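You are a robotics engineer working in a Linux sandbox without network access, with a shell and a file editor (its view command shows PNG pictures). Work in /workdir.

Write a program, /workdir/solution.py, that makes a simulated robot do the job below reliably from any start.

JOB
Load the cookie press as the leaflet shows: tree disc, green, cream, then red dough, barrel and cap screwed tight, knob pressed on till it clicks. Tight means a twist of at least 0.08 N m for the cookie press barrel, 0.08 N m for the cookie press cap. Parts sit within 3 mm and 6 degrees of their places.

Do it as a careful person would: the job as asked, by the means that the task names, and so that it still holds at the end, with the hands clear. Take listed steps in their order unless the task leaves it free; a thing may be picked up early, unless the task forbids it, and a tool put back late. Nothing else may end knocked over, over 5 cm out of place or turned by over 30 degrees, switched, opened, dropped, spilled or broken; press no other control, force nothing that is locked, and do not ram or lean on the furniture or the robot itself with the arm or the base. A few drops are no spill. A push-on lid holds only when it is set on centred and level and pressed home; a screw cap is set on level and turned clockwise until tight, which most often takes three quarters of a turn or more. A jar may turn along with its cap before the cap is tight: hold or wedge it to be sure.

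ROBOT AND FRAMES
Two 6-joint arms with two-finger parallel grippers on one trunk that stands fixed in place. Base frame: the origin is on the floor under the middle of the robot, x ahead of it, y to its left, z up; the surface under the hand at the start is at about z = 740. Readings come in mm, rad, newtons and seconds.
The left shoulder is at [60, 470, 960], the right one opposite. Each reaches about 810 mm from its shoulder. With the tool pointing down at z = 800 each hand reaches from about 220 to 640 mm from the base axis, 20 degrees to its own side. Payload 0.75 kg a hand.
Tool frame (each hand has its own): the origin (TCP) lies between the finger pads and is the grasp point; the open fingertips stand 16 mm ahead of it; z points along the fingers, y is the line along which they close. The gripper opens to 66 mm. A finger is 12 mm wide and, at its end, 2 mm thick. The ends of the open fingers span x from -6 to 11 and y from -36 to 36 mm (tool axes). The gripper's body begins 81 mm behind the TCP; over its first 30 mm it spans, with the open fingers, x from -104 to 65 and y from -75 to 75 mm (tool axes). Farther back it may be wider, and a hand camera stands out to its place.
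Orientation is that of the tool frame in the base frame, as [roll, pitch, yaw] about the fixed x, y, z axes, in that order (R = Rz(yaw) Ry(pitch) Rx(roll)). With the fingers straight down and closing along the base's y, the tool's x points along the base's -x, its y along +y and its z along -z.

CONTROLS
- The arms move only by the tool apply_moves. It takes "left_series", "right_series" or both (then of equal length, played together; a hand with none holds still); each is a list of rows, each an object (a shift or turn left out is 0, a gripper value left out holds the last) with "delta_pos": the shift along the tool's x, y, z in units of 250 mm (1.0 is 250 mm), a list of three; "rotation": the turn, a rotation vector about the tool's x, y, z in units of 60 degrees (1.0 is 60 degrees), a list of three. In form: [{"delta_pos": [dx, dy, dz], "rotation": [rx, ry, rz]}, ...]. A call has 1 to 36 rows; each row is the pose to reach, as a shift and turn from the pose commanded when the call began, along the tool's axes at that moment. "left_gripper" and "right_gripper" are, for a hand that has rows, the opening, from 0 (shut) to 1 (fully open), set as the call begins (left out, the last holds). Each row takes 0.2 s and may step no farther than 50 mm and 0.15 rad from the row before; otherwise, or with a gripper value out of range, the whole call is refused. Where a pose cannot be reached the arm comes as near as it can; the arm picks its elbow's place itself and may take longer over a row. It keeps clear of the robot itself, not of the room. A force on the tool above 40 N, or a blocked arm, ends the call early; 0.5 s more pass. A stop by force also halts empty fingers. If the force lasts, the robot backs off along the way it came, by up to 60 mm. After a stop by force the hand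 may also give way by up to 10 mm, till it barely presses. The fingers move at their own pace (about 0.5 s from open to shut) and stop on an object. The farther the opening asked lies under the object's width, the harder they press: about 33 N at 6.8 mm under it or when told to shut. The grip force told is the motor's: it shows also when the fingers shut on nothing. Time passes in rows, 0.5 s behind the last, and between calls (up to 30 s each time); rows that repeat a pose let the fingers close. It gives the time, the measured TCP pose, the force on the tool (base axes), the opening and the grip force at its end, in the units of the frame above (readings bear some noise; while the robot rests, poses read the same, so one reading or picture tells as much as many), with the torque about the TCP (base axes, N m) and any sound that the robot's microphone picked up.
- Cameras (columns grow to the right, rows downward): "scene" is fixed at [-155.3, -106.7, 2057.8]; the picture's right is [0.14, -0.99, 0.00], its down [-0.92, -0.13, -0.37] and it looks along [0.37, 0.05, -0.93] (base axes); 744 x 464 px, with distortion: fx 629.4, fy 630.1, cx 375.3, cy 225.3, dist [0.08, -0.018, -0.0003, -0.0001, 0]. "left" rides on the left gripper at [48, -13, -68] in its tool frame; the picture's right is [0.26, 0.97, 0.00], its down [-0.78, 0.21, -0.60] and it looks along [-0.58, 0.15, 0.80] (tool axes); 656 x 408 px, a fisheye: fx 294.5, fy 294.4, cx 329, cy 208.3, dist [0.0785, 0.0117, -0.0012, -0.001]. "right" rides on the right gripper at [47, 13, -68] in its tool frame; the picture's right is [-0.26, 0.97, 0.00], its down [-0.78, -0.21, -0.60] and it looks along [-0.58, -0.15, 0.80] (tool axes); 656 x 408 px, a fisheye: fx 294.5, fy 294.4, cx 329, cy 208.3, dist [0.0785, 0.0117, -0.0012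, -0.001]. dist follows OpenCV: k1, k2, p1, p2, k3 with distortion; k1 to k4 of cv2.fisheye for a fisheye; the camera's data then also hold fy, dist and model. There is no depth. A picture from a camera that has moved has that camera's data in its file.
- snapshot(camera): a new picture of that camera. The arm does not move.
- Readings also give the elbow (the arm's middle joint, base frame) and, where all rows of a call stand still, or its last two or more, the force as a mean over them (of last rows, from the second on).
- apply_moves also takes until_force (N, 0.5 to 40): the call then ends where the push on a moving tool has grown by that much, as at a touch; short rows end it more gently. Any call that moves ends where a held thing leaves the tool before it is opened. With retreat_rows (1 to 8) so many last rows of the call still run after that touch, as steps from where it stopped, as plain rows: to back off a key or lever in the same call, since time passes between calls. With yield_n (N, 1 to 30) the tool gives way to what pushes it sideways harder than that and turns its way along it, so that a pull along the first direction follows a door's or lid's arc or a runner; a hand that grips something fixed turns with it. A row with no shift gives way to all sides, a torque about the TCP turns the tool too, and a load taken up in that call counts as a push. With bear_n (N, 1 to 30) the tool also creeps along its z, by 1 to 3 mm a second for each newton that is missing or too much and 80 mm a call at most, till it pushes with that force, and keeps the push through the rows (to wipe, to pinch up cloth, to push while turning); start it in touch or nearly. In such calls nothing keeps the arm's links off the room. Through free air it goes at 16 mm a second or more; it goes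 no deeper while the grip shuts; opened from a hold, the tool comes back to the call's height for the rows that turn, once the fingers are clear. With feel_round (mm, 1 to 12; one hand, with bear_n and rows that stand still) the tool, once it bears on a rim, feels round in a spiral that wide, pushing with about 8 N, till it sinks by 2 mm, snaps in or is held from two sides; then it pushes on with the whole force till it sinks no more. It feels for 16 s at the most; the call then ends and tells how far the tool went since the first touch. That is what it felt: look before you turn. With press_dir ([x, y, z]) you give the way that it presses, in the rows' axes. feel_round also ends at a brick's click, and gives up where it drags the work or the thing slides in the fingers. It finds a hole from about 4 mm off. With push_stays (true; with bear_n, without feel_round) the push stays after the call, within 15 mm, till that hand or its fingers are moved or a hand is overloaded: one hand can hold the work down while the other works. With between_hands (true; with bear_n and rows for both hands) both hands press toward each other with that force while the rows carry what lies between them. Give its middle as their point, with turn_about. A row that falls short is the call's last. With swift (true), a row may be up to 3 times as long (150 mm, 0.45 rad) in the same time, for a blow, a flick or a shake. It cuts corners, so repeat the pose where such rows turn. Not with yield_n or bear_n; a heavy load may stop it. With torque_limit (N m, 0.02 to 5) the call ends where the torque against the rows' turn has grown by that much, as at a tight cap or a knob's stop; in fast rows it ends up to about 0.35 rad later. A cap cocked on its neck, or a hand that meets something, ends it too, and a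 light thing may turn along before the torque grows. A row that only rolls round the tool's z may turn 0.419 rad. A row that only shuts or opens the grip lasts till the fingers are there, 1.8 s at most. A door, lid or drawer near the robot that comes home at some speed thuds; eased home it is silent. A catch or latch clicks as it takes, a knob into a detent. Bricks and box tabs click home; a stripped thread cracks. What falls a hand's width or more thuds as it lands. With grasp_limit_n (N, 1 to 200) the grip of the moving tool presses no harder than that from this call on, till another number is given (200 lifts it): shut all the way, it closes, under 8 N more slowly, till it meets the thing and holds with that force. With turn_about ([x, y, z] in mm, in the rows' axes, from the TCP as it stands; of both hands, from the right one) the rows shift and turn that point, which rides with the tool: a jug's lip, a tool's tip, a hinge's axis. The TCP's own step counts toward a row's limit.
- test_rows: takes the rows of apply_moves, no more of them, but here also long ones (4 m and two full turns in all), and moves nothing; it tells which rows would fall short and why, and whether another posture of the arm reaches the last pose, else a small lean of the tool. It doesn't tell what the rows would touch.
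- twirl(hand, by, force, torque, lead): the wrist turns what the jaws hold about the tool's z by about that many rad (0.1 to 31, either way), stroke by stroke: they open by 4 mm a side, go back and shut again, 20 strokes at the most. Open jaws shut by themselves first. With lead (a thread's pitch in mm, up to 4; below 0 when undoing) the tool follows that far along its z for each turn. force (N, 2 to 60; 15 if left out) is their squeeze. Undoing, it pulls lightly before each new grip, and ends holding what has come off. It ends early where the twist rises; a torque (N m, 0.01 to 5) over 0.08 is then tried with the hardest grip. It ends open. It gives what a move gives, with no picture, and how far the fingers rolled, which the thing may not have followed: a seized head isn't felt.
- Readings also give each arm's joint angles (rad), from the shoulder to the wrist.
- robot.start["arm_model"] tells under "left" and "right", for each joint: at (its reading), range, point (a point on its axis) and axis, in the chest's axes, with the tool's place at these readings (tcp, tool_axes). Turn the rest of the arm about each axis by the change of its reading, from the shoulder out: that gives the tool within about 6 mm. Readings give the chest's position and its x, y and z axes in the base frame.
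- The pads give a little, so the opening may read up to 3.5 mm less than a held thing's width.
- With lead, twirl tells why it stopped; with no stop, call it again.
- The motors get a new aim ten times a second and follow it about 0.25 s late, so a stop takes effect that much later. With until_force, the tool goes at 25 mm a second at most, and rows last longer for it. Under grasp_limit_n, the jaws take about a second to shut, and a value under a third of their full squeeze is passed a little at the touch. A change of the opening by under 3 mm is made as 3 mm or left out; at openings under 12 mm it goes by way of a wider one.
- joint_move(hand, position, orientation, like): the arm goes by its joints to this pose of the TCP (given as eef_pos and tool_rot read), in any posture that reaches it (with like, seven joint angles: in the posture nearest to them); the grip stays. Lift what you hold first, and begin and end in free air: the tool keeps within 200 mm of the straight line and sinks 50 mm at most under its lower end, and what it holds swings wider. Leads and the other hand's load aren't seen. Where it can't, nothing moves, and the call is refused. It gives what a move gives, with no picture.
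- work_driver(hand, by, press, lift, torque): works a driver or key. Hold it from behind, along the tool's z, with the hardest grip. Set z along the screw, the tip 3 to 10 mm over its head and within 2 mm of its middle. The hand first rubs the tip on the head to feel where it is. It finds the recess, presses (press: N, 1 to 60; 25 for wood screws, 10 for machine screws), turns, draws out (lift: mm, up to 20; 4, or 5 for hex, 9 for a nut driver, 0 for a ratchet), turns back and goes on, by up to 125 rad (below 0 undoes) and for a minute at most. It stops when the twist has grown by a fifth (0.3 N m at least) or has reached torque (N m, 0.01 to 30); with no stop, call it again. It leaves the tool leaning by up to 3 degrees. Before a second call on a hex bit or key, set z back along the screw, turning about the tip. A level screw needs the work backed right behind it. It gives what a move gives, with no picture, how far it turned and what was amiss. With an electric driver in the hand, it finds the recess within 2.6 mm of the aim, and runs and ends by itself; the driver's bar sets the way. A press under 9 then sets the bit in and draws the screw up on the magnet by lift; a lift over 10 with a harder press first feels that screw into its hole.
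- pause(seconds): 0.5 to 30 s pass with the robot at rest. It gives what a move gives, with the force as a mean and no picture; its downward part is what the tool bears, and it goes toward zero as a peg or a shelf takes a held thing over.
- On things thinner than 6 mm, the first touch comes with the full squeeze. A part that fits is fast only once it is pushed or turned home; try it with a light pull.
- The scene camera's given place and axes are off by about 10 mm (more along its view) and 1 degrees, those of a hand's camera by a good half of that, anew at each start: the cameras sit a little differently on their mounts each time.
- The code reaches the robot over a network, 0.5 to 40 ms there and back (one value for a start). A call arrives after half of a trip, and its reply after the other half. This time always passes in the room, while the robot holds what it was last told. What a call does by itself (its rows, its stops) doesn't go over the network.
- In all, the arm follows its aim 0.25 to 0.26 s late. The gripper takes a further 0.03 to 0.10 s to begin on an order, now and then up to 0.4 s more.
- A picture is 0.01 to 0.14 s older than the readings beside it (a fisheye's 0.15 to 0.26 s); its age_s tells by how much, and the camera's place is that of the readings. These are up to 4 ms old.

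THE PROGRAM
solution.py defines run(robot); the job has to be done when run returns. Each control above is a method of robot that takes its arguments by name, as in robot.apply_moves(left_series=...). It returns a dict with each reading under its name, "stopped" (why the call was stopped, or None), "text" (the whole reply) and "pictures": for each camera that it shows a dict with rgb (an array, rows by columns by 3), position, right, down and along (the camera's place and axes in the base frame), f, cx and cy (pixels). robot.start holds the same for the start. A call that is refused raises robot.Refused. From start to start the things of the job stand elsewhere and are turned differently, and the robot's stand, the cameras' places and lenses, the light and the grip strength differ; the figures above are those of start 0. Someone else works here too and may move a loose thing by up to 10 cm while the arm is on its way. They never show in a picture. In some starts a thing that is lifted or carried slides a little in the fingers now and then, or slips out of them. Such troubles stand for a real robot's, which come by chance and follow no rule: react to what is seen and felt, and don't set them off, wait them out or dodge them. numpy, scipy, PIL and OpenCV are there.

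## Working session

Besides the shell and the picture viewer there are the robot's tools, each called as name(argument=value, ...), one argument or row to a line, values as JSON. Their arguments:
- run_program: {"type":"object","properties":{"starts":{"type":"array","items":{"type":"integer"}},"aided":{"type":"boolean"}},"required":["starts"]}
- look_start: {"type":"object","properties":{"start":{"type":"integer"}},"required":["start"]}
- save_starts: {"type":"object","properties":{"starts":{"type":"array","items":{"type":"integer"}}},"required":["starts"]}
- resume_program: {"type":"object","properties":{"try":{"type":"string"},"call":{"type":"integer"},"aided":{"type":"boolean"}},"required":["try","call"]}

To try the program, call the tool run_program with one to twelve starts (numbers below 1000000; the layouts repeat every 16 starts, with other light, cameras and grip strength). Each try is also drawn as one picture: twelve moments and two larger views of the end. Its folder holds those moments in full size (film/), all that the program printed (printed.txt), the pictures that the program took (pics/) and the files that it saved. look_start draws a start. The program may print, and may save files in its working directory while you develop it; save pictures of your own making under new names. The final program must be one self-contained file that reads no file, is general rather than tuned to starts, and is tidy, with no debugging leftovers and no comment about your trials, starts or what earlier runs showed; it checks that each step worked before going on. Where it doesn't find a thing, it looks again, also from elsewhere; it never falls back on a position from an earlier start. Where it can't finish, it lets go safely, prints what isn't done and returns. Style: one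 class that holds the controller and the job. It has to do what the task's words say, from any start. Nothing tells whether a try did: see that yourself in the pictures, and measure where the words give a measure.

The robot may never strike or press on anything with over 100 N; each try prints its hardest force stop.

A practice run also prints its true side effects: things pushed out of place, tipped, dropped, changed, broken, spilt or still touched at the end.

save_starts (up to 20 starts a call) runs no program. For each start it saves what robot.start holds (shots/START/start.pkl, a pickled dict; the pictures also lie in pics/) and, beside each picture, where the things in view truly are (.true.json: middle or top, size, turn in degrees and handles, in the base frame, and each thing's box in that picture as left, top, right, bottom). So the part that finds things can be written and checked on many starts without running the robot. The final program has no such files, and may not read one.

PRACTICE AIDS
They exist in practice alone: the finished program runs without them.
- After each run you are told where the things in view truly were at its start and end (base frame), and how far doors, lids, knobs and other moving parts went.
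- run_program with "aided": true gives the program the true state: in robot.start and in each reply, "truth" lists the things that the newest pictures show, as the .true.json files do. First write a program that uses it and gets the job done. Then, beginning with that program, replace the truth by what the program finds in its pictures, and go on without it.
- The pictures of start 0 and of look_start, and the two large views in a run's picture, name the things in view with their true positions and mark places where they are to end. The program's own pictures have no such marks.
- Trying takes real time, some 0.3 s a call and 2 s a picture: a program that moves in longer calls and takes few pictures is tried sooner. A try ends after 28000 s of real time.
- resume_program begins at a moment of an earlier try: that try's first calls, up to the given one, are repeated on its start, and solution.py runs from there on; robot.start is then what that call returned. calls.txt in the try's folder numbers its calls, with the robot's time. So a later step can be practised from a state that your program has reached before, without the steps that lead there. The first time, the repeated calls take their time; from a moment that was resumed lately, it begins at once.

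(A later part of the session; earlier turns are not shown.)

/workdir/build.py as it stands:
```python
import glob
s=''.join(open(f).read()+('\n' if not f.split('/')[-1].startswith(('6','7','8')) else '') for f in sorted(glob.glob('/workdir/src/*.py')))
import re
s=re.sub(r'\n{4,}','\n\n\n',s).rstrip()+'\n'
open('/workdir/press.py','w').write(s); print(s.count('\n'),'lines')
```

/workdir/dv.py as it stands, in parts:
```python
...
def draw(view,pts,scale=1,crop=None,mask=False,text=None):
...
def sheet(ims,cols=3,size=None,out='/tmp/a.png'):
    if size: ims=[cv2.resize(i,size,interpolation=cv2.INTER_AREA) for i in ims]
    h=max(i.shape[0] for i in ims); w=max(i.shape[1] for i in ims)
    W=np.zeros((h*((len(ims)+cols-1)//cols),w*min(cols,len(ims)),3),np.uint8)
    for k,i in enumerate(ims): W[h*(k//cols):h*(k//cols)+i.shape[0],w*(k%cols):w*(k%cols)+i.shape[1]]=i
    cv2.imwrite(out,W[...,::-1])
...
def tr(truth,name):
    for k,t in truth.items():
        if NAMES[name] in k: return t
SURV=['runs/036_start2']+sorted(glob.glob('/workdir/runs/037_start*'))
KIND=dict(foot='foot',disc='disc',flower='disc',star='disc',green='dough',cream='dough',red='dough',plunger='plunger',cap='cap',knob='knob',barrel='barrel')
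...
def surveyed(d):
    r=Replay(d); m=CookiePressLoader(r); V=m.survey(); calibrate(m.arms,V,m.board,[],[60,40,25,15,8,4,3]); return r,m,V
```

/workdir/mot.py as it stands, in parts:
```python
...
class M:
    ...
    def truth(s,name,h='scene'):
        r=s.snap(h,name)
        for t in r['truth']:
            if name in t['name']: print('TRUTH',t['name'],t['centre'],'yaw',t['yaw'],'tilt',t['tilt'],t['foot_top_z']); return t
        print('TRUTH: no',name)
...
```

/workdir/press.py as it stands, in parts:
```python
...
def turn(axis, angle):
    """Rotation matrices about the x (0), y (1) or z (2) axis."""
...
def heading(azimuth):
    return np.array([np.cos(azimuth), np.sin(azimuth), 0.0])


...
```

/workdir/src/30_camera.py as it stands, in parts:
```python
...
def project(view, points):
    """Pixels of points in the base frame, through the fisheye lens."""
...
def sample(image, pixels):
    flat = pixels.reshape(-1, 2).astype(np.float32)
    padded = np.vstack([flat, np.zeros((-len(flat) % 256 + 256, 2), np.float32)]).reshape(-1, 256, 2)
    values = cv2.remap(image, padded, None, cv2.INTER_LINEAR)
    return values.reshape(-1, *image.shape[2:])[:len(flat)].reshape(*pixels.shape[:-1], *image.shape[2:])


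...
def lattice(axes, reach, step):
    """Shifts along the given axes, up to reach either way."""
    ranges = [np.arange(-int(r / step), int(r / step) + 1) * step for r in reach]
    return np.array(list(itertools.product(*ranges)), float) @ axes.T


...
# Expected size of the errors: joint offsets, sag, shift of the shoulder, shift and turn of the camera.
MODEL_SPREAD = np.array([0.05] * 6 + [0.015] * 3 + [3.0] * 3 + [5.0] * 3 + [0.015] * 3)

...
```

```bash
cd /workdir; cat src/0*.py src/55_const.py src/60_motion.py src/65_survey.py; cat rec.py dv.py; cat mot.py
```

```text
# Survey views: the spot aimed at, from the board's middle (ahead, to the arm's own side); the tool's
# azimuth, tilt and roll; the camera's distance.
SURVEY = [(-60, 320, 0, 0, 0, 330), (100, 300, 0, 0.1, 0, 330), (0, 250, 0, 0, 1.5, 310), (-110, 170, 0.3, 0.15, 2.7, 330),
          (110, 130, 0.2, 0.2, 0, 330), (-60, 50, 0.3, 0, 0, 320), (60, 60, 1.0, 0.45, 0.9, 380), (-20, 180, 0.5, 0, -1.6, 310),
          (60, 200, -0.4, 0.4, 0, 430)]

# ---------------------------------------------------------------- the job


class Trouble(Exception):
    """A step did not go as planned; it is begun again after a new look."""


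class CookiePressLoader:
    """Drives both arms by their hand cameras and loads the press step by step."""

    def __init__(self, robot):
        self.robot, self.reply = robot, robot.start
        self.left, self.right = self.arms = [self.make_arm(hand) for hand in SIDE]
        self.board = None
        self.parts = {}
        self.heard = ""

    def make_arm(self, hand):
        start, q = self.robot.start, read_joints(hand, self.robot.start)
        picture, (p, axes) = start["pictures"][hand], forward(hand, q)[:2]
        camera = Rotation.from_matrix(np.c_[picture["right"], picture["down"], picture["along"]]).as_matrix()
        return Record(hand=hand, q=q, goal=q, aim=None, way=np.zeros(6), trim=np.zeros(6), push=0.0, held=None,
                      width=start[hand + "_width"], model=np.zeros(len(MODEL_SPREAD)),
                      mount=(axes.T @ (picture["position"] - p), axes.T @ camera))

    # ------------------------------------------------------------ motion

    def note(self, reply):
        self.reply = reply
        self.heard += "".join(line for line in reply["text"].splitlines() if line.startswith("heard"))
        for arm in self.arms:
            arm.q, arm.width = read_joints(arm.hand, reply), reply[arm.hand + "_width"]

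    def anchor(self, arm):
        """Commands the arm to where it stands, so that later rows start from a known pose."""
        arm.goal, arm.way, arm.push = arm.q, np.zeros(6), 0.0
        arm.aim = arm.goal - trail(arm, arm.goal)
        p, axes = forward(arm.hand, arm.aim)[:2]
        try:
            self.note(self.robot.joint_move(hand=arm.hand, position=p.tolist(), like=np.insert(arm.aim, 2, 0).tolist(),
                                            orientation=Rotation.from_matrix(axes).as_euler("xyz").tolist()))
        except self.robot.Refused:
            arm.aim = arm.q

    def play(self, arm, goals, **options):
        """Leads the joints through goals, aiming off for droop and friction. None relaxes them where they are."""
        aims = [arm.aim]
        for goal in goals:
            if goal is None:
                arm.way = np.zeros(6)
            else:
                arm.way, arm.goal = np.clip(arm.way + (goal - arm.goal) / 0.002, -1, 1), goal
            last, aim = aims[-1], arm.goal - trail(arm, arm.goal)
            p, axes = forward(arm.hand, np.array([last, aim]))[:2]
            count = int(max(norm(p[1] - p[0]) / 42, norm(unrot(axes[0].T @ axes[1])) / 0.13)) + 1
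            aims += [last + (aim - last) * (i + 1) / count for i in range(count)]
        for first in range(0, len(aims) - 1, 36):
            p, axes = forward(arm.hand, np.array(aims[first:first + 37]))[:2]
            rows = [{"delta_pos": (axes[0].T @ (p[i] - p[0]) / 250).tolist(),
                     "rotation": (unrot(axes[0].T @ axes[i]) / np.radians(60)).tolist()} for i in range(1, len(p))]
            self.note(self.robot.apply_moves(**{arm.hand + "_series": rows}, **options))
            if self.reply["stopped"]:
                reason = self.reply["stopped"]
                self.anchor(arm)
                raise Trouble(reason)
        arm.aim = aims[-1]

    def line(self, arm, p, axes=None, step=25.0, start=None):
        """Joint goals that take the tool straight to a pose."""
        p0, axes0 = tool_pose(arm, arm.goal if start is None else start)
        spin = np.zeros(3) if axes is None else unrot(axes0.T @ axes)
        count = int(max(norm(p - p0) / step, norm(spin) / 0.1)) + 1
        t = np.arange(1, count + 1)[:, None] / count
        goals = solve(arm, p0 + (p - p0) * t, axes0 @ rot(spin * t))
        if np.isnan(goals).any():
            raise Trouble("a pose is out of reach")
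        return list(goals)

    def swing(self, arm, goal, start=None):
        """Joint goals that turn all joints evenly to a posture."""
        start = arm.goal if start is None else start
        p, axes = forward(arm.hand, np.linspace(start, goal, 9))[:2]
        angle = norm(unrot(np.swapaxes(axes[:-1], 1, 2) @ axes[1:])).max()
        return list(np.linspace(start, goal, int(8 * max(norm(np.diff(p, axis=0)).max() / 30, angle / 0.11)) + 2)[1:])

    def grip(self, arm, width, force=200):
        self.play(arm, [None])
        self.play(arm, [None], **{arm.hand + "_gripper": min(width / 66, 1.0)}, grasp_limit_n=force)

    def snap(self, arm):
        return make_view(arm, self.robot.snapshot(camera=arm.hand)["pictures"][arm.hand])

    # ------------------------------------------------------------ looking

    def park_pose(self, arm):
        return solve(arm, np.array([250.0, -470 * SIDE[arm.hand], 1040.0]), pointing(0.0))

    def viewpoint(self, arm, target, azimuth, tilt, roll, distance):
        """A posture whose camera has the target well in view, leaning the tool out as far as it must."""
        for lean in np.arange(0, 1.2, 0.1):
            axes = rot(np.cross(heading(bearing(arm.hand, target)), UP) * lean) @ pointing(azimuth, tilt, roll)
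            ray = axes @ unit(np.array([-0.38, 0.1 * -SIDE[arm.hand], 1.0]))
            q = solve(arm, target - ray * distance - axes @ arm.mount[0], axes)
            if within_limits(q):
                return q
        return None

    def survey_views(self, arm, postures):
        views = []
        for i, q in enumerate(postures):
            self.play(arm, self.swing(arm, q) + [q, q], **{arm.hand + "_gripper": 1.0 if i % 3 == 0 else 0.2})
            views.append(self.snap(arm))
        self.play(arm, self.swing(arm, self.park_pose(arm)), **{arm.hand + "_gripper": 1.0})
        return views

    def survey(self):
        """Looks the board over with both hand cameras, which also calibrates the arms."""
        for arm in self.arms:
            self.anchor(arm)
            self.play(arm, self.line(arm, np.r_[tool_pose(arm)[0][:2], max(tool_pose(arm)[0][2], 1040)]))
            self.play(arm, self.swing(arm, self.park_pose(arm)))
        views = []
        for arm in self.arms:
            s = SIDE[arm.hand]
            mine = self.survey_views(arm, [solve(arm, np.array([x, -s * y, 1040.0]), pointing(0.0, tilt))
                                           for x, y, tilt in ((230, 390, 0), (400, 300, 0), (260, 100, 0))])
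            find_mount(arm, mine)
            views += mine
        self.board = find_board(views)
        for arm in self.arms:
            s, postures = SIDE[arm.hand], []
            for ahead, aside, azimuth, tilt, roll, distance in SURVEY:
                target = np.r_[self.board[:2] + [ahead, -s * aside], BOARD_Z]
                q = self.viewpoint(arm, target, s * azimuth, tilt, s * roll, distance)
                if q is not None and self.above_everything(arm, q):
                    postures.append(q)
            views += self.survey_views(arm, postures)
        return views

    def above_everything(self, arm, q):
        p = tool_pose(arm, q)[0]
        return p[2] > 925 and p[0] < self.board[0] + 195 + (p[2] - TABLE_Z) * 0.72 - 130

import pickle,glob,cv2,numpy as np,os
class Recorder:
    def __init__(s,robot):
        s.robot=robot; s.start=robot.start; s.Refused=robot.Refused; s.calls=[]; s.truth={}
        s.first={k:v for k,v in robot.start.items()}; s.see(robot.start)
    def see(s,r):
        for t in r.get('truth') or []: s.truth[t['name']]=t
    def __getattr__(s,name):
        def f(**kw):
            try: r=getattr(s.robot,name)(**kw)
            except s.Refused as e: s.calls.append((name,kw,('Refused',str(e)))); raise
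            s.see(r); c=dict(r); c['pictures']={h:{k:v for k,v in p.items() if k!='rgb'} for h,p in (r.get('pictures') or {}).items()}
            s.calls.append((name,kw,c)); return r
        return f
    def save(s): pickle.dump((s.first,s.calls),open('rec.pkl','wb'))
class Done(BaseException): pass
class Replay:
    class Refused(Exception): pass
    def __init__(s,d,upto=None):
        s.start,s.calls=pickle.load(open(d+'/rec.pkl','rb')); s.i=0; s.truth={}; s.see(s.start); s.upto=upto
        s.pic={}
        for h in ('left','right','scene'):
            I=[i for i,c in enumerate(s.calls) if isinstance(c[2],dict) and h in c[2]['pictures']]; F=sorted(glob.glob(f'{d}/pics/*_{h}.png'),key=lambda f:int(os.path.basename(f).split('_')[0]))
            for i,f in zip(I[::-1],F[::-1]): s.pic[i,h]=f
    see=Recorder.see
    def reply(s,i):
        r=dict(s.calls[i][2]); r['pictures']={h:dict(p,rgb=cv2.imread(s.pic[i,h])[...,::-1].copy()) for h,p in r['pictures'].items()}; return r
    def __getattr__(s,name):
        def f(**kw):
            if s.i>=(s.upto or len(s.calls)) or s.calls[s.i][0]!=name: raise Done(s.i,name)
            s.i+=1
            if not isinstance(s.calls[s.i-1][2],dict): raise s.Refused()
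            r=s.reply(s.i-1); s.see(r); return r
        return f
import sys; sys.path.insert(0,'/workdir')
from press import *; import press; from rec import *
import time
np.set_printoptions(precision=1,suppress=True,linewidth=220)
COL=[(0,255,0),(255,0,255),(255,255,0),(0,255,255),(255,0,0)]
def draw(view,pts,scale=1,crop=None,mask=False,text=None):
    im=cv2.resize(np.clip(view.image,0,255).astype(np.uint8),None,fx=scale,fy=scale,interpolation=cv2.INTER_CUBIC)
    if mask: cv2.drawContours(im,cv2.findContours(cv2.resize(view.free,None,fx=scale,fy=scale),cv2.RETR_LIST,cv2.CHAIN_APPROX_NONE)[0],-1,(255,128,0),1)
    for k,P in enumerate(pts):
        for u in project(view,P):
            if np.isfinite(u).all() and abs(u).max()<3000: cv2.circle(im,tuple(int(round(v)) for v in ((u+.5)*scale-.5)),1 if scale>2.5 else 0,COL[k%5],-1)
    if crop is not None: im=cv2.getRectSubPix(im,(int(crop[2]*scale),int(crop[3]*scale)),(float(crop[0]*scale),float(crop[1]*scale)))
    if text: cv2.putText(im,text,(3,12),0,.4,(255,255,0))
    return im
def sheet(ims,cols=3,size=None,out='/tmp/a.png'):
    if size: ims=[cv2.resize(i,size,interpolation=cv2.INTER_AREA) for i in ims]
    h=max(i.shape[0] for i in ims); w=max(i.shape[1] for i in ims)
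    W=np.zeros((h*((len(ims)+cols-1)//cols),w*min(cols,len(ims)),3),np.uint8)
    for k,i in enumerate(ims): W[h*(k//cols):h*(k//cols)+i.shape[0],w*(k%cols):w*(k%cols)+i.shape[1]]=i
    cv2.imwrite(out,W[...,::-1])
NAMES={'foot':'press foot','disc':'tree disc','barrel':'barrel','green':'green dough','cream':'cream dough','red':'red dough','plunger':'plunger','cap':'press cap','knob':'knob','flower':'flower','star':'star disc','board':'board'}
def tr(truth,name):
    for k,t in truth.items():
        if NAMES[name] in k: return t
SURV=['runs/036_start2']+sorted(glob.glob('/workdir/runs/037_start*'))
KIND=dict(foot='foot',disc='disc',flower='disc',star='disc',green='dough',cream='dough',red='dough',plunger='plunger',cap='cap',knob='knob',barrel='barrel')
def truebody(truth,n):
    t=tr(truth,n); sh=SHAPES[KIND[n]]; c=np.array(t['centre'],float)
    if n=='barrel' and t['tilt']>60: a=heading(np.radians(t['yaw']-90)); c[2]=772.7; return make_body(sh,c-a*62.5,a)
    return make_body(sh,np.r_[c[:2],760 if KIND[n]=='disc' else 750]) if t['tilt']<5 else None
def surveyed(d):
    r=Replay(d); m=CookiePressLoader(r); V=m.survey(); calibrate(m.arms,V,m.board,[],[60,40,25,15,8,4,3]); return r,m,V
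import numpy as np,pickle,cv2
from kin import *
np.set_printoptions(precision=1,suppress=True,linewidth=200)
def rotv(w): return cv2.Rodrigues(np.asarray(w,float))[0]
def logr(R): return Rot.from_matrix(R).as_rotvec()
UP=np.array([0,0,1.])
BAND=np.array([2,10.5,8,3,4.5,4])*1e-3
CAL16=dict(left=([0.004,-0.039,0.019,0.011,-0.041,0.047],[0.017,0.008,-0.007]),right=([0.026,0.017,-0.002,-0.072,-0.001,0.051],[-0.005,-0.004,0.01]))
STIFF=np.array([43,265,227,10.4,37.1,10.4])
class Arm:
    def __init__(a,h,r):
        a.h=h; a.off,a.sag=map(np.array,CAL16[h]); a.q=q6(r,h); a.read(r); a.way=np.zeros(6); a.trim=np.zeros(6); a.push=0; a.goal=a.q.copy(); a.aim=a.q-a.lag(a.q)
    def read(a,r):
        q=q6(r,a.h); p,R=pose(r,a.h); p0,R0,J=fk(a.h,q,True); w=np.repeat([1/0.15,1/0.001],3)
        a.q=q+np.linalg.lstsq(np.vstack([J*w[:,None],np.eye(6)/0.0006]),np.r_[np.r_[p-p0,logr(R@R0.T)]*w,np.zeros(6)],rcond=None)[0]
    def err(a,q):
        p,R,J=fk(a.h,q,True); S=np.array([60,-470*SIDE[a.h],960.])
        s=a.sag*np.array([np.hypot(*(p-S)[:2])/400,np.sin(q[1]+q[2])+0.4*np.hypot(*R[:2,2]),J[2,4]/200])
        return a.off+[0,s[0],s[1],0,s[2],0]
    def pose(a,q=None):
        q=a.q if q is None else q
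        return fk(a.h,q+a.err(q))
    def solve(a,p,R,like=None):
        q=ik(a.h,np.array(p,float),R,like=a.goal if like is None else like)
        if q is None: raise RuntimeError('out of reach')
        return q-a.err(q-a.err(q))
    def lag(a,q):
        p,R,J=fk(a.h,q,True); r=np.hypot(p[0]-60,p[1]+470*SIDE[a.h])
        return np.array([0,-4+17*r/400,7,0,0,0])*1e-3-a.way*BAND+a.trim+J[2]*a.push/1000/STIFF
class M:
    def __init__(s,robot):
        s.robot=robot; s.r=robot.start; s.arm={h:Arm(h,s.r) for h in SIDE}; s.shots=[]; s.log=[]
    def got(s,r):
        s.r=r
        if 'heard' in r['text']: print('HEARD',r['time_s'],r['text'][r['text'].find('heard'):])
        for a in s.arm.values(): a.read(r)
    def jm(s,h,p,R,like=None):
        a=s.arm[h]; q=a.solve(p,R,like); a.way=np.sign(q-a.goal); a.goal=q; a.aim=q-a.lag(q); p,R=fk(h,a.aim)
        s.got(s.robot.joint_move(hand=h,position=list(p),orientation=list(Rot.from_matrix(R).as_euler('xyz')),like=list(np.insert(a.aim,2,0))))
    def play(s,h,Q,grip=None,**kw):
        a=s.arm[h]
        for i in range(0,len(Q),36):
            p0,R0=fk(h,a.aim); rows=[]
            for q in Q[i:i+36]:
                if q is None: q=a.goal; a.way=np.zeros(6)
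                d=q-a.goal; a.way=np.clip(a.way+d/0.002,-1,1); a.goal=q; a.aim=q-a.lag(q); p,R=fk(h,a.aim)
                rows.append(dict(delta_pos=list(R0.T@(p-p0)/250),rotation=list(logr(R0.T@R)/np.radians(60))))
            k={h+'_series':rows}
            if grip is not None: k[h+'_gripper']=float(np.clip(grip/66,0,1))
            s.got(s.robot.apply_moves(**k,**kw)); s.log.append((h,a.aim.copy(),a.q.copy(),a.goal.copy()))
            if s.r['stopped']:
                print('STOP',s.r['stopped']); a.goal=a.q.copy(); a.aim=a.q-a.lag(a.q); break
    def line(s,h,p,R=None,step=25,q0=None):
        a=s.arm[h]; q=a.goal if q0 is None else q0; p0,R0=a.pose(q); R=R0 if R is None else R; w=logr(R0.T@R); d=np.array(p,float)-p0
        n=int(max(1,np.ceil(np.linalg.norm(d)/step),np.ceil(np.linalg.norm(w)/0.1))); Q=[]
        for t in np.arange(1,n+1)/n: q=a.solve(p0+d*t,R0@rotv(w*t),q); Q.append(q)
        return Q
    def move(s,h,p,R=None,step=25,**kw): s.play(h,s.line(h,p,R,step),**kw)
    def jline(s,h,p,R,like=None):
        a=s.arm[h]; q=a.solve(p,R,like); q0=a.goal; n=int(np.ceil(np.abs(q-q0).sum()/0.1))
        s.play(h,[q0+(q-q0)*t for t in np.arange(1,n+1)/n])
    def ramp(s,h,p,R,back=None,relax=True,slow=0,**kw):
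        a=s.arm[h]; q=a.solve(p,R); d=a.solve(np.array(p)+(UP*14 if back is None else back),R)-q
        d=np.where(d<-0.002,-1,1)*np.maximum(abs(d),[.006,.01,.01,.012,.012,.012])
        ts=[1,.7,.45,.25,.1,0] if not slow else list(np.linspace(1,0,slow))
        s.play(h,s.line(h,*a.pose(q+d))+[q+d*t for t in ts]+([q,q,None] if relax else []),**kw)
        return a.pose()[0]-p,q
    def settle(s,h,p,R,tol=0.7,back=None,tries=3):
        a=s.arm[h]; out=[]
        for i in range(tries):
            e,q=s.ramp(h,p,R,back); out.append(e); a.trim+=(a.q-q)*0.6
            if np.linalg.norm(e*[1,1,.5])<tol: break
        print('settle',*out,'trim',a.trim*1000)
    def tipat(s,h,tip,z):
        "where the tip crosses height z when only the shoulder moves"
        a=s.arm[h]; q=a.q.copy()
        for _ in range(3):
            p,R=a.pose(q); t=p+R@tip; q[1]+=(t[2]-z)/np.hypot(t[0]-60,t[1]+470*SIDE[h])
        p,R=a.pose(q); return p+R@tip,q
    def aimtip(s,h,tip,T,R,gap=4,tol=0.4,tries=6):
        a=s.arm[h]; qt=a.solve(T-R@tip,R); r=np.hypot(T[0]-60,T[1]+470*SIDE[h]); q=qt-[0,gap/r,0,0,0,0]; p,R1=a.pose(q); out=[]; c=np.zeros(3)
        for i in range(tries):
            s.ramp(h,p-c,R1); e=s.tipat(h,tip,T[2])[0]-T; out.append(e[:2])
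            if np.linalg.norm(e)<tol: break
            c+=e/(i+1.5)
        print('aim',*out)
    def sink(s,h,d,n=3,**kw):
        a=s.arm[h]; p,R=a.pose(); r=np.hypot(p[0]-60,p[1]+470*SIDE[h]); q=a.goal
        s.play(h,[q+np.array([0,d/r,0,0,0,0])*t for t in np.arange(1,n+1)/n],**kw)
    def grip(s,h,w,**kw):
        if s.arm[h].way.any(): s.play(h,[None])
        s.got(s.robot.apply_moves(**{h+'_series':[dict(delta_pos=[0,0,0],rotation=[0,0,0])],h+'_gripper':min(1,w/66)},**kw)); print('grip',s.r[h+'_width'],s.r[h+'_grip_force'])
    def snap(s,h,tag=''):
        r=s.robot.snapshot(camera=h); s.shots.append(dict(cam=h,tag=tag,pic=r['pictures'][h],truth=r.get('truth'),r={k:v for k,v in s.r.items() if k not in('pictures','arm_model')}))
        return r
    def truth(s,name,h='scene'):
        r=s.snap(h,name)
        for t in r['truth']:
            if name in t['name']: print('TRUTH',t['name'],t['centre'],'yaw',t['yaw'],'tilt',t['tilt'],t['foot_top_z']); return t
        print('TRUTH: no',name)
    def state(s,h,tag=''):
        p,R=s.arm[h].pose(); print(tag,'t',s.r['time_s'],'p',p,'F',s.r[h+'_wrist_force'],'T',s.r[h+'_wrist_torque'],'w',s.r[h+'_width'],'|',s.r['text'].split('time_s')[0][-300:].strip(),'|',[ (k,v) for k,v in s.r.items() if 'sound' in k or 'heard' in k])
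    def both(s,h,tag='',names=('rrel','foot')):
        a=s.arm[h]; r=s.snap(h); tx=s.r['text']
        print(tag,*[(t['name'][-4:],*map(int,t['centre']),int(t['yaw']),t['tilt'],int(t['foot_top_z'][0])) for t in r['truth'] if any(n in t['name'] for n in names)],'p',a.pose()[0],'F',s.r[h+'_wrist_force'],'Tz',s.r[h+'_wrist_torque'][2],'lag5 %.0f'%((a.q-a.aim)[5]*1000),s.r['stopped'] or '',tx[:tx.find('time_s')],tx[tx.find('0]]')+3:])
        T=[t for t in r['truth'] if names[0] in t['name']]; return T[0] if T else None
    def save(s): pickle.dump(dict(log=s.log,shots=s.shots),open('data.pkl','wb'))
A=np.array
def screw(m,h,name,dz,push=8,limit=0.3,n=4,g=(0,0,-4.),names=None):
    a=m.arm[h]; names=names or (name,'foot'); t=m.both(h,'up',names)
    for k in range(n):
        B=A(t['centre'])+UP*dz; R=tool(1.05,0,-2.6); T=B-R@g
        m.jm(h,T+UP*40,R); m.ramp(h,T,R); m.grip(h,0,grasp_limit_n=200)
        a.push=push; a.way=A([0,1,1,0,0,0.]); m.play(h,[a.goal]*2)
        for k in range(4):
            q=a.goal; m.play(h,[q+A([0,0,0,0,0,1.3])*t for t in np.arange(1,9)/8],torque_limit=limit); t=m.both(h,'turn',names)
            if m.r['stopped']: return True
        a.push=0; m.play(h,[None]); m.grip(h,66); m.move(h,T+UP*40); t=m.both(h,'up',names)
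def radial(h,p,roll=0): return tool(np.arctan2(p[1]+470*SIDE[h],p[0]-60),0,roll)
def pick(m,h,name,base,gz,force,g=(2,0,10.)):
    "g: tool point that meets the axis at height gz"
    R=radial(h,base); T=A(base,float)+UP*gz-R@g; a=m.arm[h]
    m.move(h,a.pose(a.goal)[0]*[1,1,0]+UP*max(990,a.pose()[0][2])); m.jline(h,T*[1,1,0]+UP*990,R)
    for k in range(4):
        m.move(h,T+UP*(70 if k==0 else 40),R); r=m.snap(h,'pre'); t=[t for t in r['truth'] if name in t['name']]
        if not t: t=[t for t in m.snap('scene','pre')['truth'] if name in t['name']]
        c=A(t[0]['centre'],float); moved=np.hypot(*(c-base)[:2])>1.5; base=A([c[0],c[1],base[2]]); R=radial(h,base); T=base+UP*gz-R@g
        if k and not moved: break
    m.ramp(h,T,R); m.grip(h,0,grasp_limit_n=force); m.grip(h,0)
    m.move(h,T+UP*40,step=10); m.both(h,'lifted',(name,))
def tipof(m,h,name,half,T,R):
    a=m.arm[h]; E=[]
    for k in range(3):
        m.ramp(h,T+UP*(k*.33)+k*.33,R); t=m.both(h,'',(name,)); p,R1=a.pose(); E.append(R1.T@(A(t['centre'])-UP*half-p))
    print('tip',np.mean(E,0)); return np.mean(E,0)cat: 'src/0*.py': No such file or directory
```

```bash
cd /workdir; cat > /tmp/t1.py <<'E'
from dv import *
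r,m,V=surveyed(SURV[1])
for k,t in r.truth.items(): print(t)
sheet([draw(v,[],text=str(i)) for i,v in enumerate(V)][:24],cols=4,size=(492,306))
print(len(V), r.calls[-1][2]['time_s'], len(r.calls))
E
./py /tmp/t1.py; ls runs | tail -30; ls shots | head -30
```

```text
{'name': 'cookie press foot', 'centre': [541.0, -127.0, 764.0], 'size': [68.0, 68.0, 28.0], 'yaw': -162.0, 'tilt': 0, 'foot_top_z': [750.0, 778.0]}
{'name': 'tree disc', 'centre': [385.0, 145.0, 761.0], 'size': [46.0, 46.0, 3.0], 'yaw': -50.0, 'tilt': 0, 'foot_top_z': [760.0, 763.0]}
{'name': 'chilled green dough', 'centre': [489.0, -477.0, 764.0], 'size': [37.0, 36.0, 28.0], 'yaw': 46.0, 'tilt': 0, 'foot_top_z': [750.0, 778.0]}
{'name': 'chilled cream dough', 'centre': [448.0, -218.0, 764.0], 'size': [37.0, 36.0, 28.0], 'yaw': 7.0, 'tilt': 0, 'foot_top_z': [750.0, 778.0]}
{'name': 'chilled red dough', 'centre': [362.0, -213.0, 764.0], 'size': [37.0, 36.0, 28.0], 'yaw': -130.0, 'tilt': 0, 'foot_top_z': [750.0, 778.0]}
{'name': 'cookie press plunger', 'centre': [511.0, -226.0, 800.0], 'size': [39.0, 38.0, 100.0], 'yaw': 125.0, 'tilt': 0, 'foot_top_z': [750.0, 850.0]}
{'name': 'cookie press barrel', 'centre': [579.0, 38.0, 772.0], 'size': [46.0, 45.0, 125.0], 'yaw': -143.0, 'tilt': 90, 'foot_top_z': [750.0, 795.0]}
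{'name': 'cookie press cap', 'centre': [552.0, -341.0, 763.0], 'size': [55.0, 55.0, 26.0], 'yaw': 77.0, 'tilt': 0, 'foot_top_z': [750.0, 776.0]}
{'name': 'cookie press knob', 'centre': [577.0, 189.0, 764.0], 'size': [40.0, 40.0, 29.0], 'yaw': 23.0, 'tilt': 0, 'foot_top_z': [750.0, 779.0]}
{'name': 'flower disc', 'centre': [385.0, 60.0, 761.0], 'size': [46.0, 46.0, 3.0], 'yaw': -50.0, 'tilt': 0, 'foot_top_z': [760.0, 763.0]}
{'name': 'star disc', 'centre': [385.0, 230.0, 761.0], 'size': [46.0, 46.0, 3.0], 'yaw': -50.0, 'tilt': 0, 'foot_top_z': [760.0, 763.0]}
{'name': 'blue work board', 'centre': [455.0, -100.0, 750.0], 'size': [800.0, 330.0, 20.0], 'yaw': -90.0, 'tilt': 0, 'foot_top_z': [740.0, 760.0]}
{'name': 'cookie press leaflet', 'centre': [788.0, -82.0, 873.0], 'size': [420.0, 193.0, 265.0], 'yaw': -85.0, 'tilt': 0, 'foot_top_z': [740.0, 1005.0]}
23 110.5 57
018_start16
019_start16
020_start16
021_start16
022_start16
023_start16
024_start16
025_start16
026_start16
027_start16
028_start16
029_start16
030_start16
031_start16
032_start16
033_start16
034_start16
035_start16
036_start2
037_start33
037_start35
037_start36
037_start37
037_start38
037_start40
037_start41
037_start42
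037_start45
037_start46
037_start47
0
1
10
11
12
13
14
15
16
18
2
29
3
30
31
4
47
5
6
7
8
9
```

View /tmp/a.png

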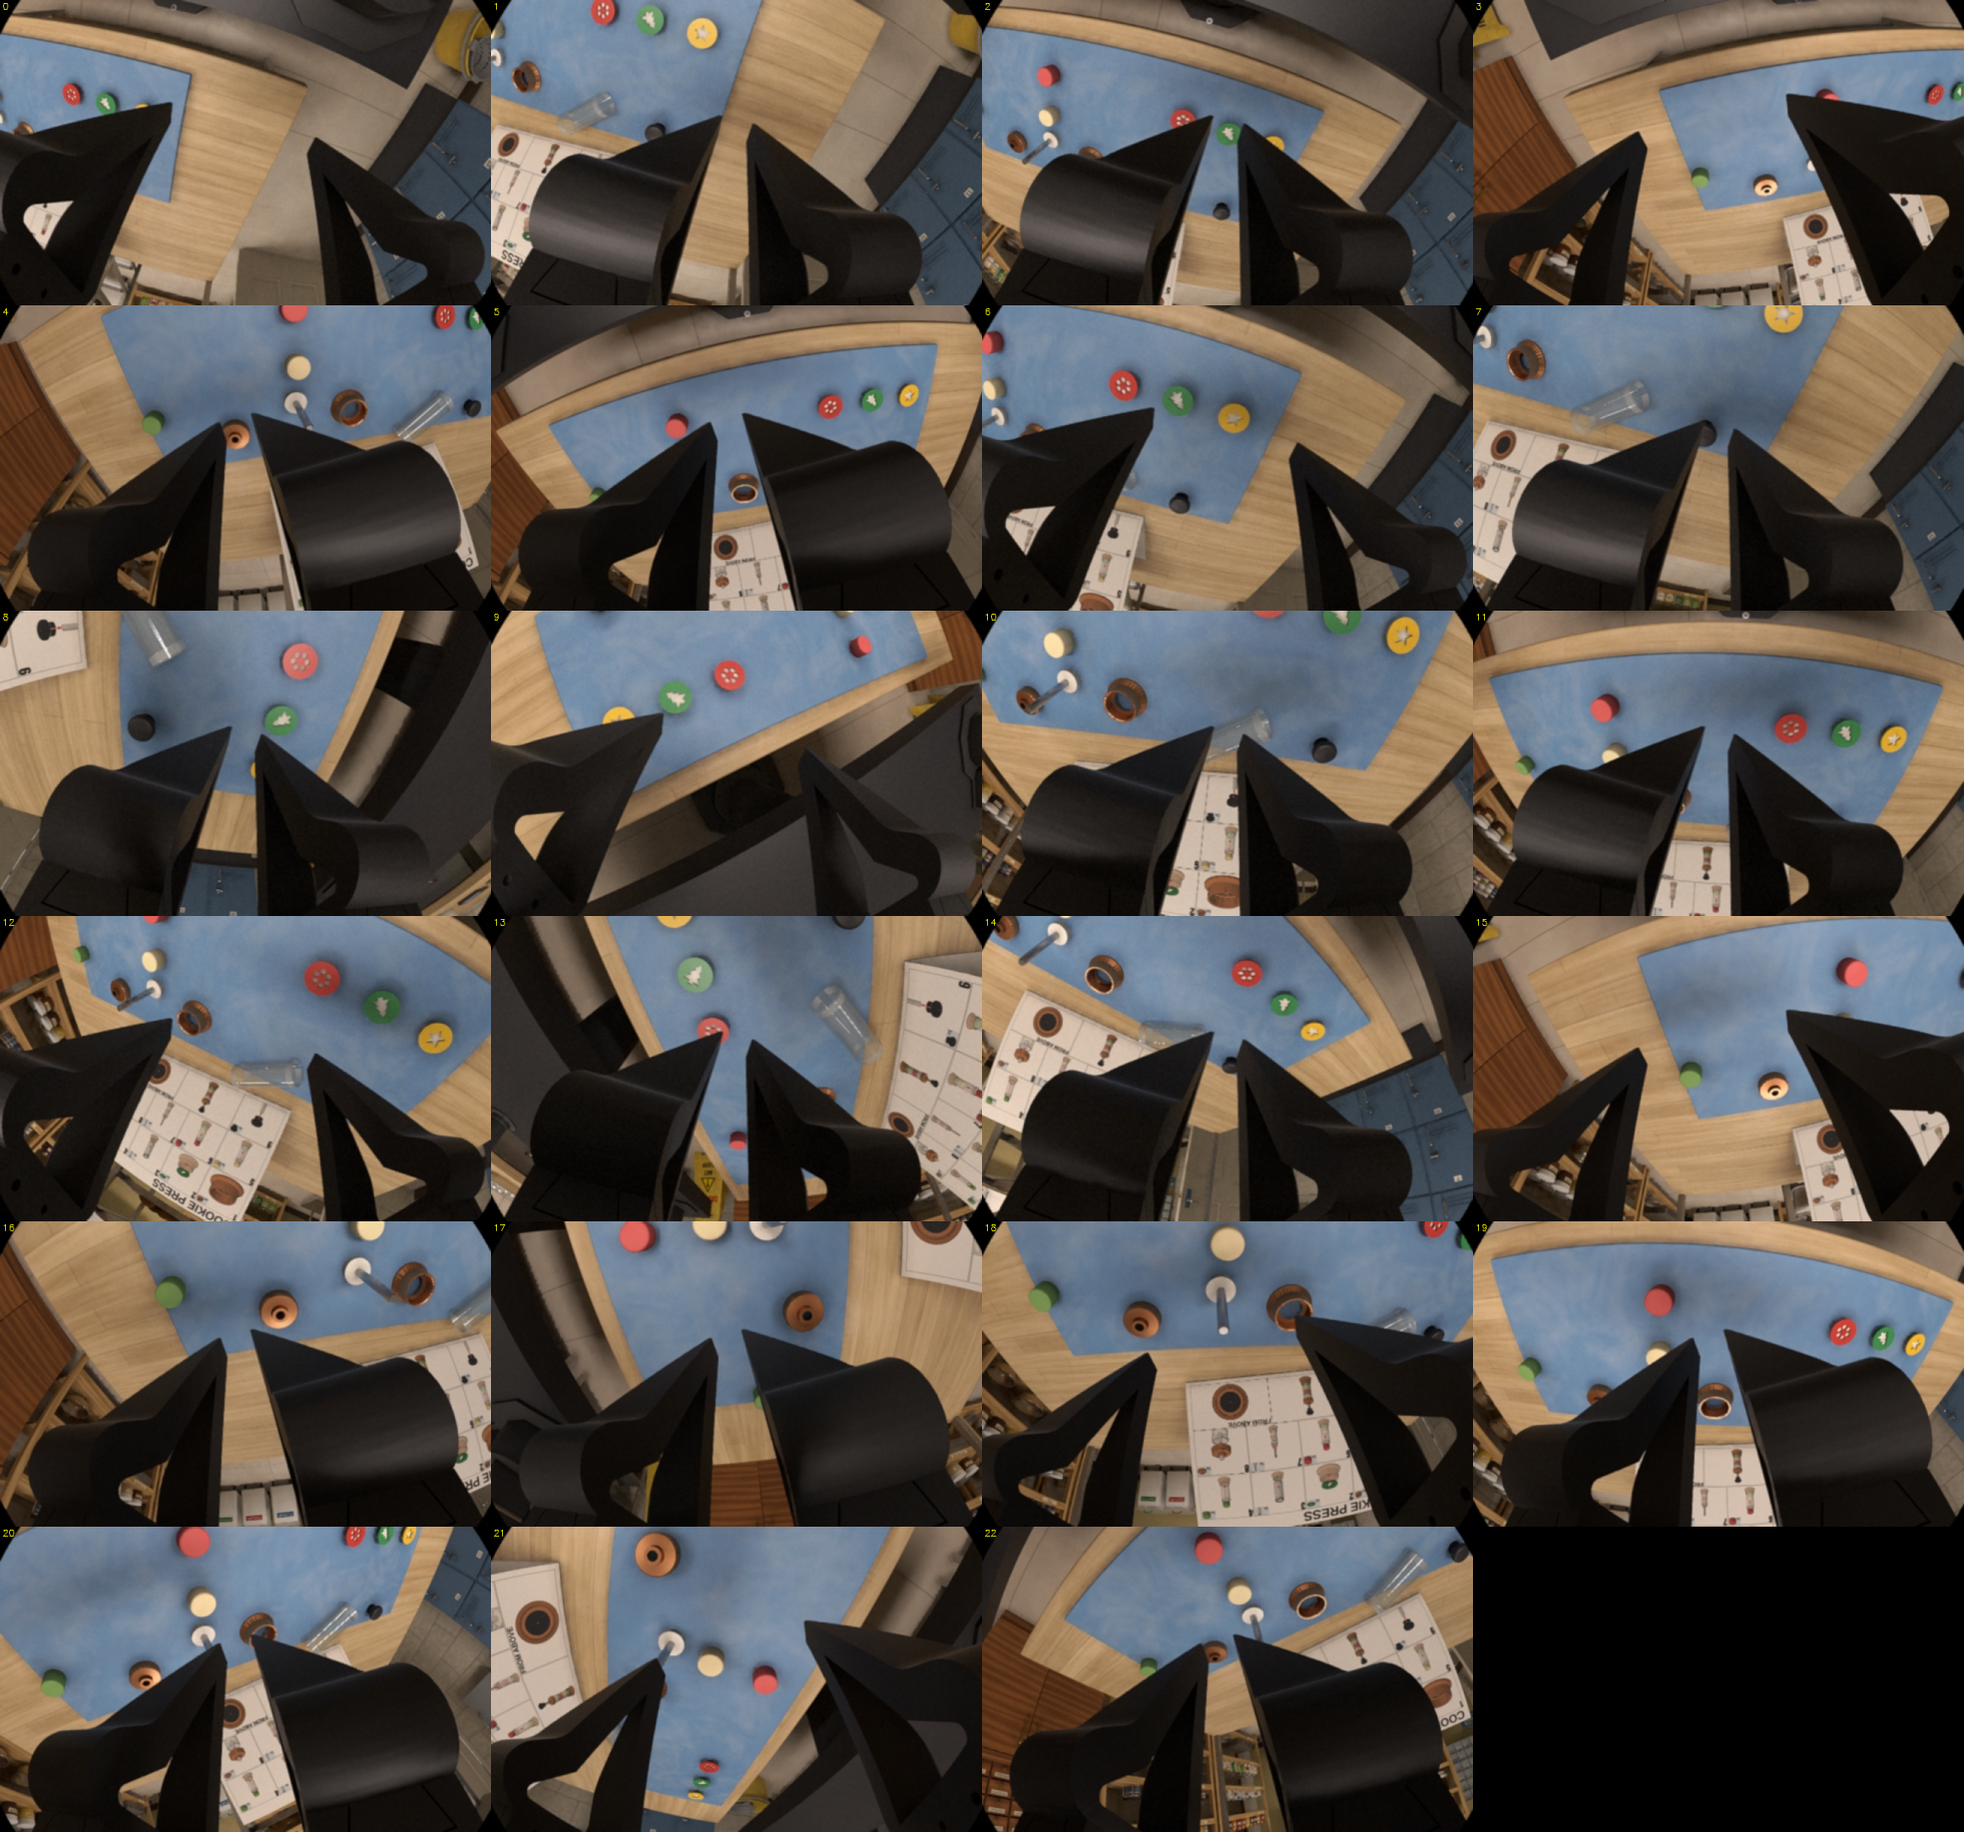

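```bash
cd /workdir; sed -i 's/MODEL_SPREAD = np.array(\[0.05\] \* 6/MODEL_SPREAD = np.array([0.04, 0.04, 0.04, 0.07, 0.05, 0.07]/' src/30_camera.py; python3 build.py; cat > /tmp/t2.py <<'E'
from dv import *
import warnings; warnings.simplefilter('ignore')
ims=[]
for d in SURV:
    r,m,V=surveyed(d)
    xs=np.arange(-260,300,2.0)+m.board[0]; ys=np.arange(-470,470,2.0)+m.board[1]
    G=np.stack(np.meshgrid(xs[::-1],ys[::-1],770.,indexing='ij'),-1)[:,:,0]
    C=[]
    B=lattice(turn(2,m.board[2]),(150,380,0),20)+np.r_[m.board[:2],750]
    for v in V:
        u=project(v,B); ok=sample(v.free,u)>0
        if ok.sum()<30: continue
        ref=np.median(sample(v.image,u)[ok],0)
        u=project(v,G); c=sample(v.image,u)/ref*[80,115,160]; c[sample(v.free,u)==0]=np.nan; C.append(c)
    ims.append(np.clip(np.nan_to_num(np.nanmedian(C,0)),0,255).astype(np.uint8))
sheet(ims,cols=3)
E
./py /tmp/t2.py
```

```text
656 lines
```

View /tmp/a.png

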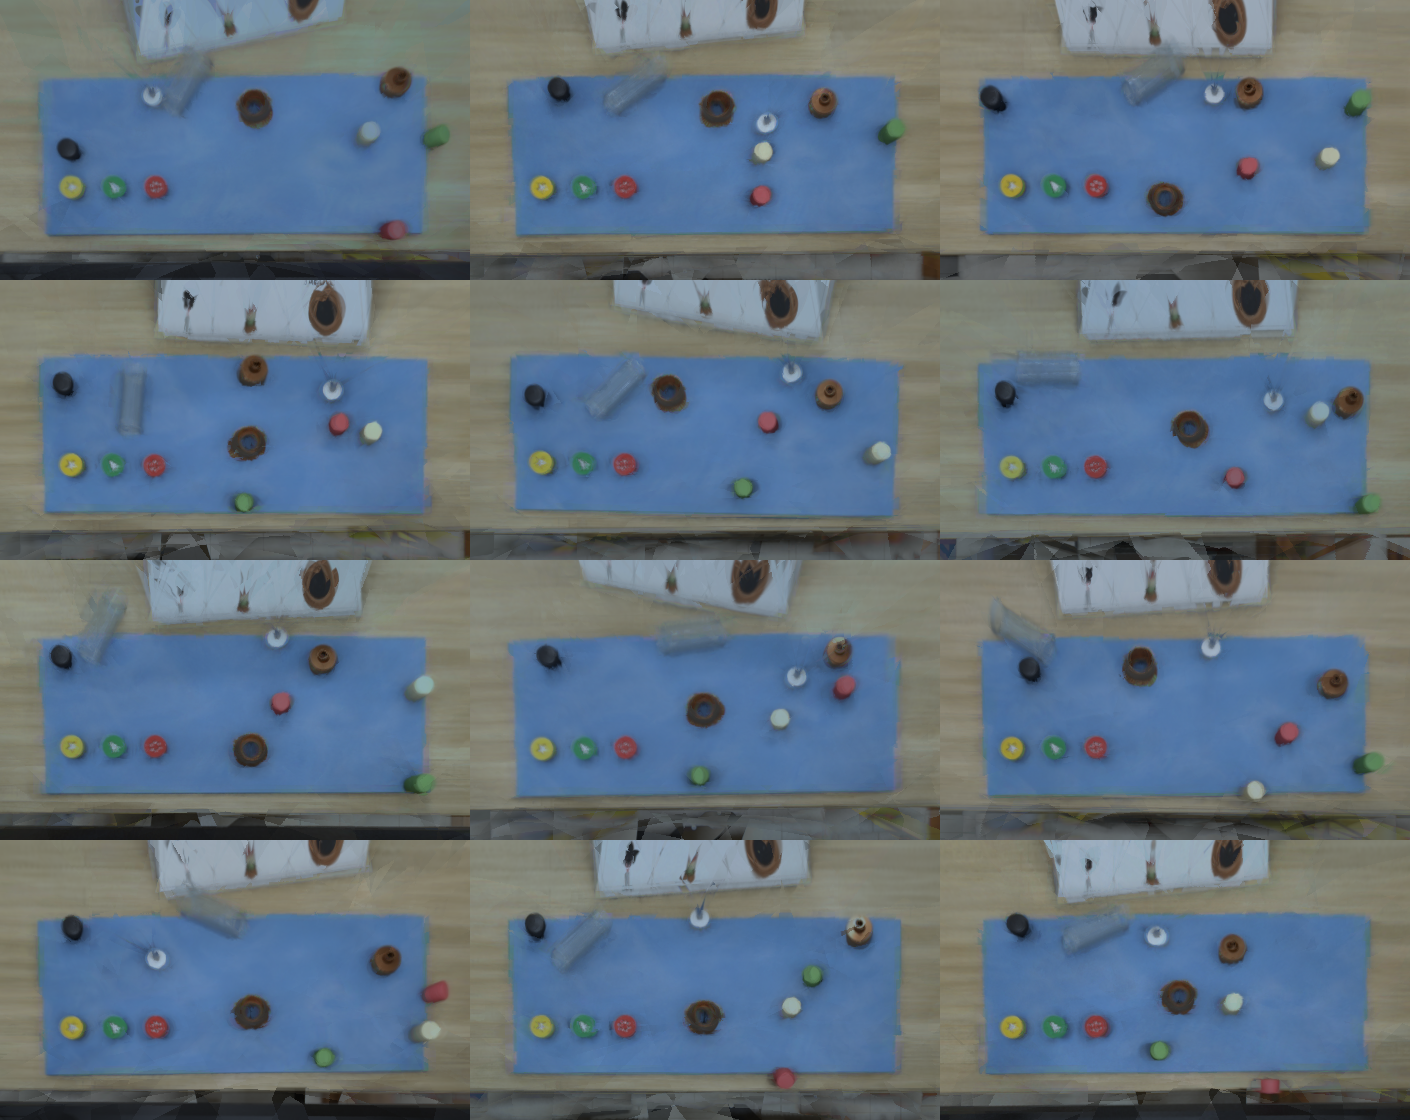

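```bash
cd /workdir; cat >> dv.py <<'E'
def tomodel(m,truth):
    b=tr(truth,'board'); R=turn(2,m.board[2]-np.radians(b['yaw']+90)); c=np.r_[b['centre'][:2],0]
    return lambda p: R@(np.array(p,float)-c)+np.r_[m.board[:2],0]
E
cat > /tmp/t2.py <<'E'
from dv import *
import warnings; warnings.simplefilter('ignore')
S={}
for d in SURV:
    r,m,V=surveyed(d); T=tomodel(m,r.truth)
    B=lattice(turn(2,m.board[2]),(150,380,0),20)+np.r_[m.board[:2],750]
    for n in list(KIND)+['board','wood']:
        if n=='wood': c=np.r_[m.board[:2]+[0,450],740]
        elif n=='board': c=np.r_[m.board[:2]+[-130,150],750]
        else: c=T(tr(r.truth,n)['centre']); c[2]=766
        rr=dict(foot=26,disc=17,flower=19,star=18,cap=18).get(n,10)
        G=c+np.array([heading(a)*rr for a in np.arange(0,6.28,.3)]); C=[]
        for v in V:
            u=project(v,B); ok=sample(v.free,u)>0
            if ok.sum()<30: continue
            ref=np.median(sample(v.image,u)[ok],0)
            u=project(v,G); k=sample(v.image,u)/ref*[80,115,160]; k[sample(v.free,u)==0]=np.nan; C.append(k)
        k=np.nanmedian(np.nanmedian(C,0),0); k=np.log(k+15)
        S.setdefault(n,[]).append([k[0]-k[1],k[2]-k[1],k[1]])
np.set_printoptions(precision=2)
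for n,v in S.items(): v=np.array(v); print(n,v.mean(0),v.std(0),v.min(0),v.max(0))
E
./py /tmp/t2.py
```

```text
foot [ 0.06 -0.06  4.17] [0.03 0.04 0.03] [ 0.01 -0.12  4.11] [ 0.12 -0.01  4.2 ]
disc [-0.66 -0.28  4.86] [0.03 0.03 0.01] [-0.69 -0.31  4.84] [-0.6  -0.22  4.88]
flower [0.67 0.04 4.3 ] [0.05 0.02 0.03] [0.61 0.01 4.25] [0.77 0.07 4.36]
star [ 0.01 -0.7   5.1 ] [0.05 0.13 0.02] [-0.09 -0.86  5.07] [ 0.08 -0.47  5.13]
green [-0.32 -0.31  4.89] [0.01 0.02 0.08] [-0.34 -0.36  4.72] [-0.3  -0.28  5.02]
cream [-0.11 -0.05  5.19] [0.05 0.04 0.06] [-0.18 -0.09  5.04] [-0.04  0.06  5.25]
red [0.49 0.09 4.51] [0.06 0.01 0.07] [0.37 0.07 4.37] [0.59 0.1  4.59]
plunger [-0.12  0.09  5.17] [0.02 0.02 0.05] [-0.15  0.07  5.09] [-0.08  0.13  5.24]
cap [ 0.24 -0.24  4.47] [0.03 0.02 0.16] [ 0.17 -0.28  4.25] [ 0.29 -0.21  4.85]
knob [-0.09  0.11  4.09] [0.01 0.01 0.04] [-0.11  0.09  4.03] [-0.07  0.13  4.16]
barrel [-0.18  0.15  4.83] [0.04 0.05 0.02] [-0.22  0.07  4.8 ] [-0.1   0.2   4.87]
board [-0.32  0.31  4.87] [0.01 0.01 0.02] [-0.34  0.3   4.85] [-0.31  0.32  4.91]
wood [ 0.01 -0.12  4.99] [0.02 0.02 0.01] [-0.02 -0.16  4.97] [ 0.04 -0.09  5.01]
```

```bash
cd /workdir; for d in runs/037_start*; do echo $d $(stat -c %y $d/pics/$(ls $d/pics | head -1) | cut -c12-19) $(stat -c %y $d/rec.pkl | cut -c12-19) $(stat -c %w $d | cut -c12-19); done; ls runs/037_start33; head -20 runs/037_start33/calls.txt; cat exp.py | head -80
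```

```text
runs/037_start33 00:00:00 19:57:41 19:55:38
runs/037_start35 00:00:00 19:57:31 19:55:33
runs/037_start36 00:00:00 19:58:25 19:56:27
runs/037_start37 00:00:00 19:58:53 19:57:11
runs/037_start38 00:00:00 19:59:06 19:57:13
runs/037_start40 00:00:00 19:58:18 19:56:22
runs/037_start41 00:00:00 19:57:38 19:55:37
runs/037_start42 00:00:00 19:58:25 19:56:27
runs/037_start45 00:00:00 19:59:01 19:57:09
runs/037_start46 00:00:00 19:57:51 19:55:36
runs/037_start47 00:00:00 19:58:35 19:56:28
calls.txt
film
film.png
pics
printed.txt
rec.pkl
solution.py
1 0.8 s joint_move
2 1.9 s apply_moves
3 6.4 s apply_moves
4 7.1 s joint_move
5 8.1 s apply_moves
6 10.2 s apply_moves
7 11.7 s apply_moves
8 11.7 s snapshot
9 14.0 s apply_moves
10 14.1 s snapshot
11 16.8 s apply_moves
12 16.8 s snapshot
13 20.7 s apply_moves
14 23.1 s apply_moves
15 23.1 s snapshot
16 25.4 s apply_moves
17 25.4 s snapshot
18 28.1 s apply_moves
19 28.1 s snapshot
20 32.1 s apply_moves
import numpy as np,pickle
from kin import *
class X:
    def __init__(s,robot):
        s.robot=robot; s.r=robot.start; s.cmd={h:pose(s.r,h) for h in SIDE}; s.log=[]; s.shots=[]
    def jm(s,h,p,R,like=None):
        kw={} if like is None else dict(like=list(np.insert(like,2,0)))
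        s.r=s.robot.joint_move(hand=h,position=list(map(float,p)),orientation=list(Rot.from_matrix(R).as_euler('xyz')),**kw)
        s.cmd[h]=(np.array(p,float),R); s.rec(h,'jm')
    def rec(s,h,tag): s.log.append((h,tag,s.cmd[h],{k:v for k,v in s.r.items() if k not in('pictures','arm_model')}))
    def path(s,h,poses,grip=None,hold=0,tag='',**kw):
        poses=list(poses)+[poses[-1]]*hold
        for i in range(0,len(poses),36):
            p0,R0=s.cmd[h]; ch=poses[i:i+36]
            rows=[dict(delta_pos=list(R0.T@(p-p0)/250),rotation=list(Rot.from_matrix(R0.T@R).as_rotvec()/np.radians(60))) for p,R in ch]
            a={h+'_series':rows}
            if grip is not None: a[h+'_gripper']=grip
            s.r=s.robot.apply_moves(**a,**kw); s.cmd[h]=ch[-1]
            if s.r['stopped']: print('STOP',s.r['stopped']); break
        s.rec(h,tag)
    def move(s,h,p,R=None,step=30,**kw):
        p0,R0=s.cmd[h]; R=R0 if R is None else R
        d=np.array(p,float)-p0; w=Rot.from_matrix(R0.T@R).as_rotvec()
        n=int(max(1,np.ceil(np.linalg.norm(d)/step),np.ceil(np.linalg.norm(w)/0.12)))
        s.path(h,[(p0+d*(i+1)/n,R0@Rot.from_rotvec(w*(i+1)/n).as_matrix()) for i in range(n)],**kw)
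    def jmove(s,h,q,**kw):
        q0=ik(h,*s.cmd[h],like=q6(s.r,h)); n=int(max(1,np.ceil(np.abs(q-q0).sum()/0.1)))
        s.path(h,[fk(h,q0+(q-q0)*(i+1)/n) for i in range(n)],**kw)
    def snap(s,h,tag=''):
        r=s.robot.snapshot(camera=h); s.shots.append(dict(cam=h,tag=tag,pic=r['pictures'][h],truth=r.get('truth'),r={k:v for k,v in s.r.items() if k not in('pictures','arm_model')})); return r['pictures'][h]
    def save(s): pickle.dump(dict(log=s.log,shots=s.shots),open('data.pkl','wb'))
```

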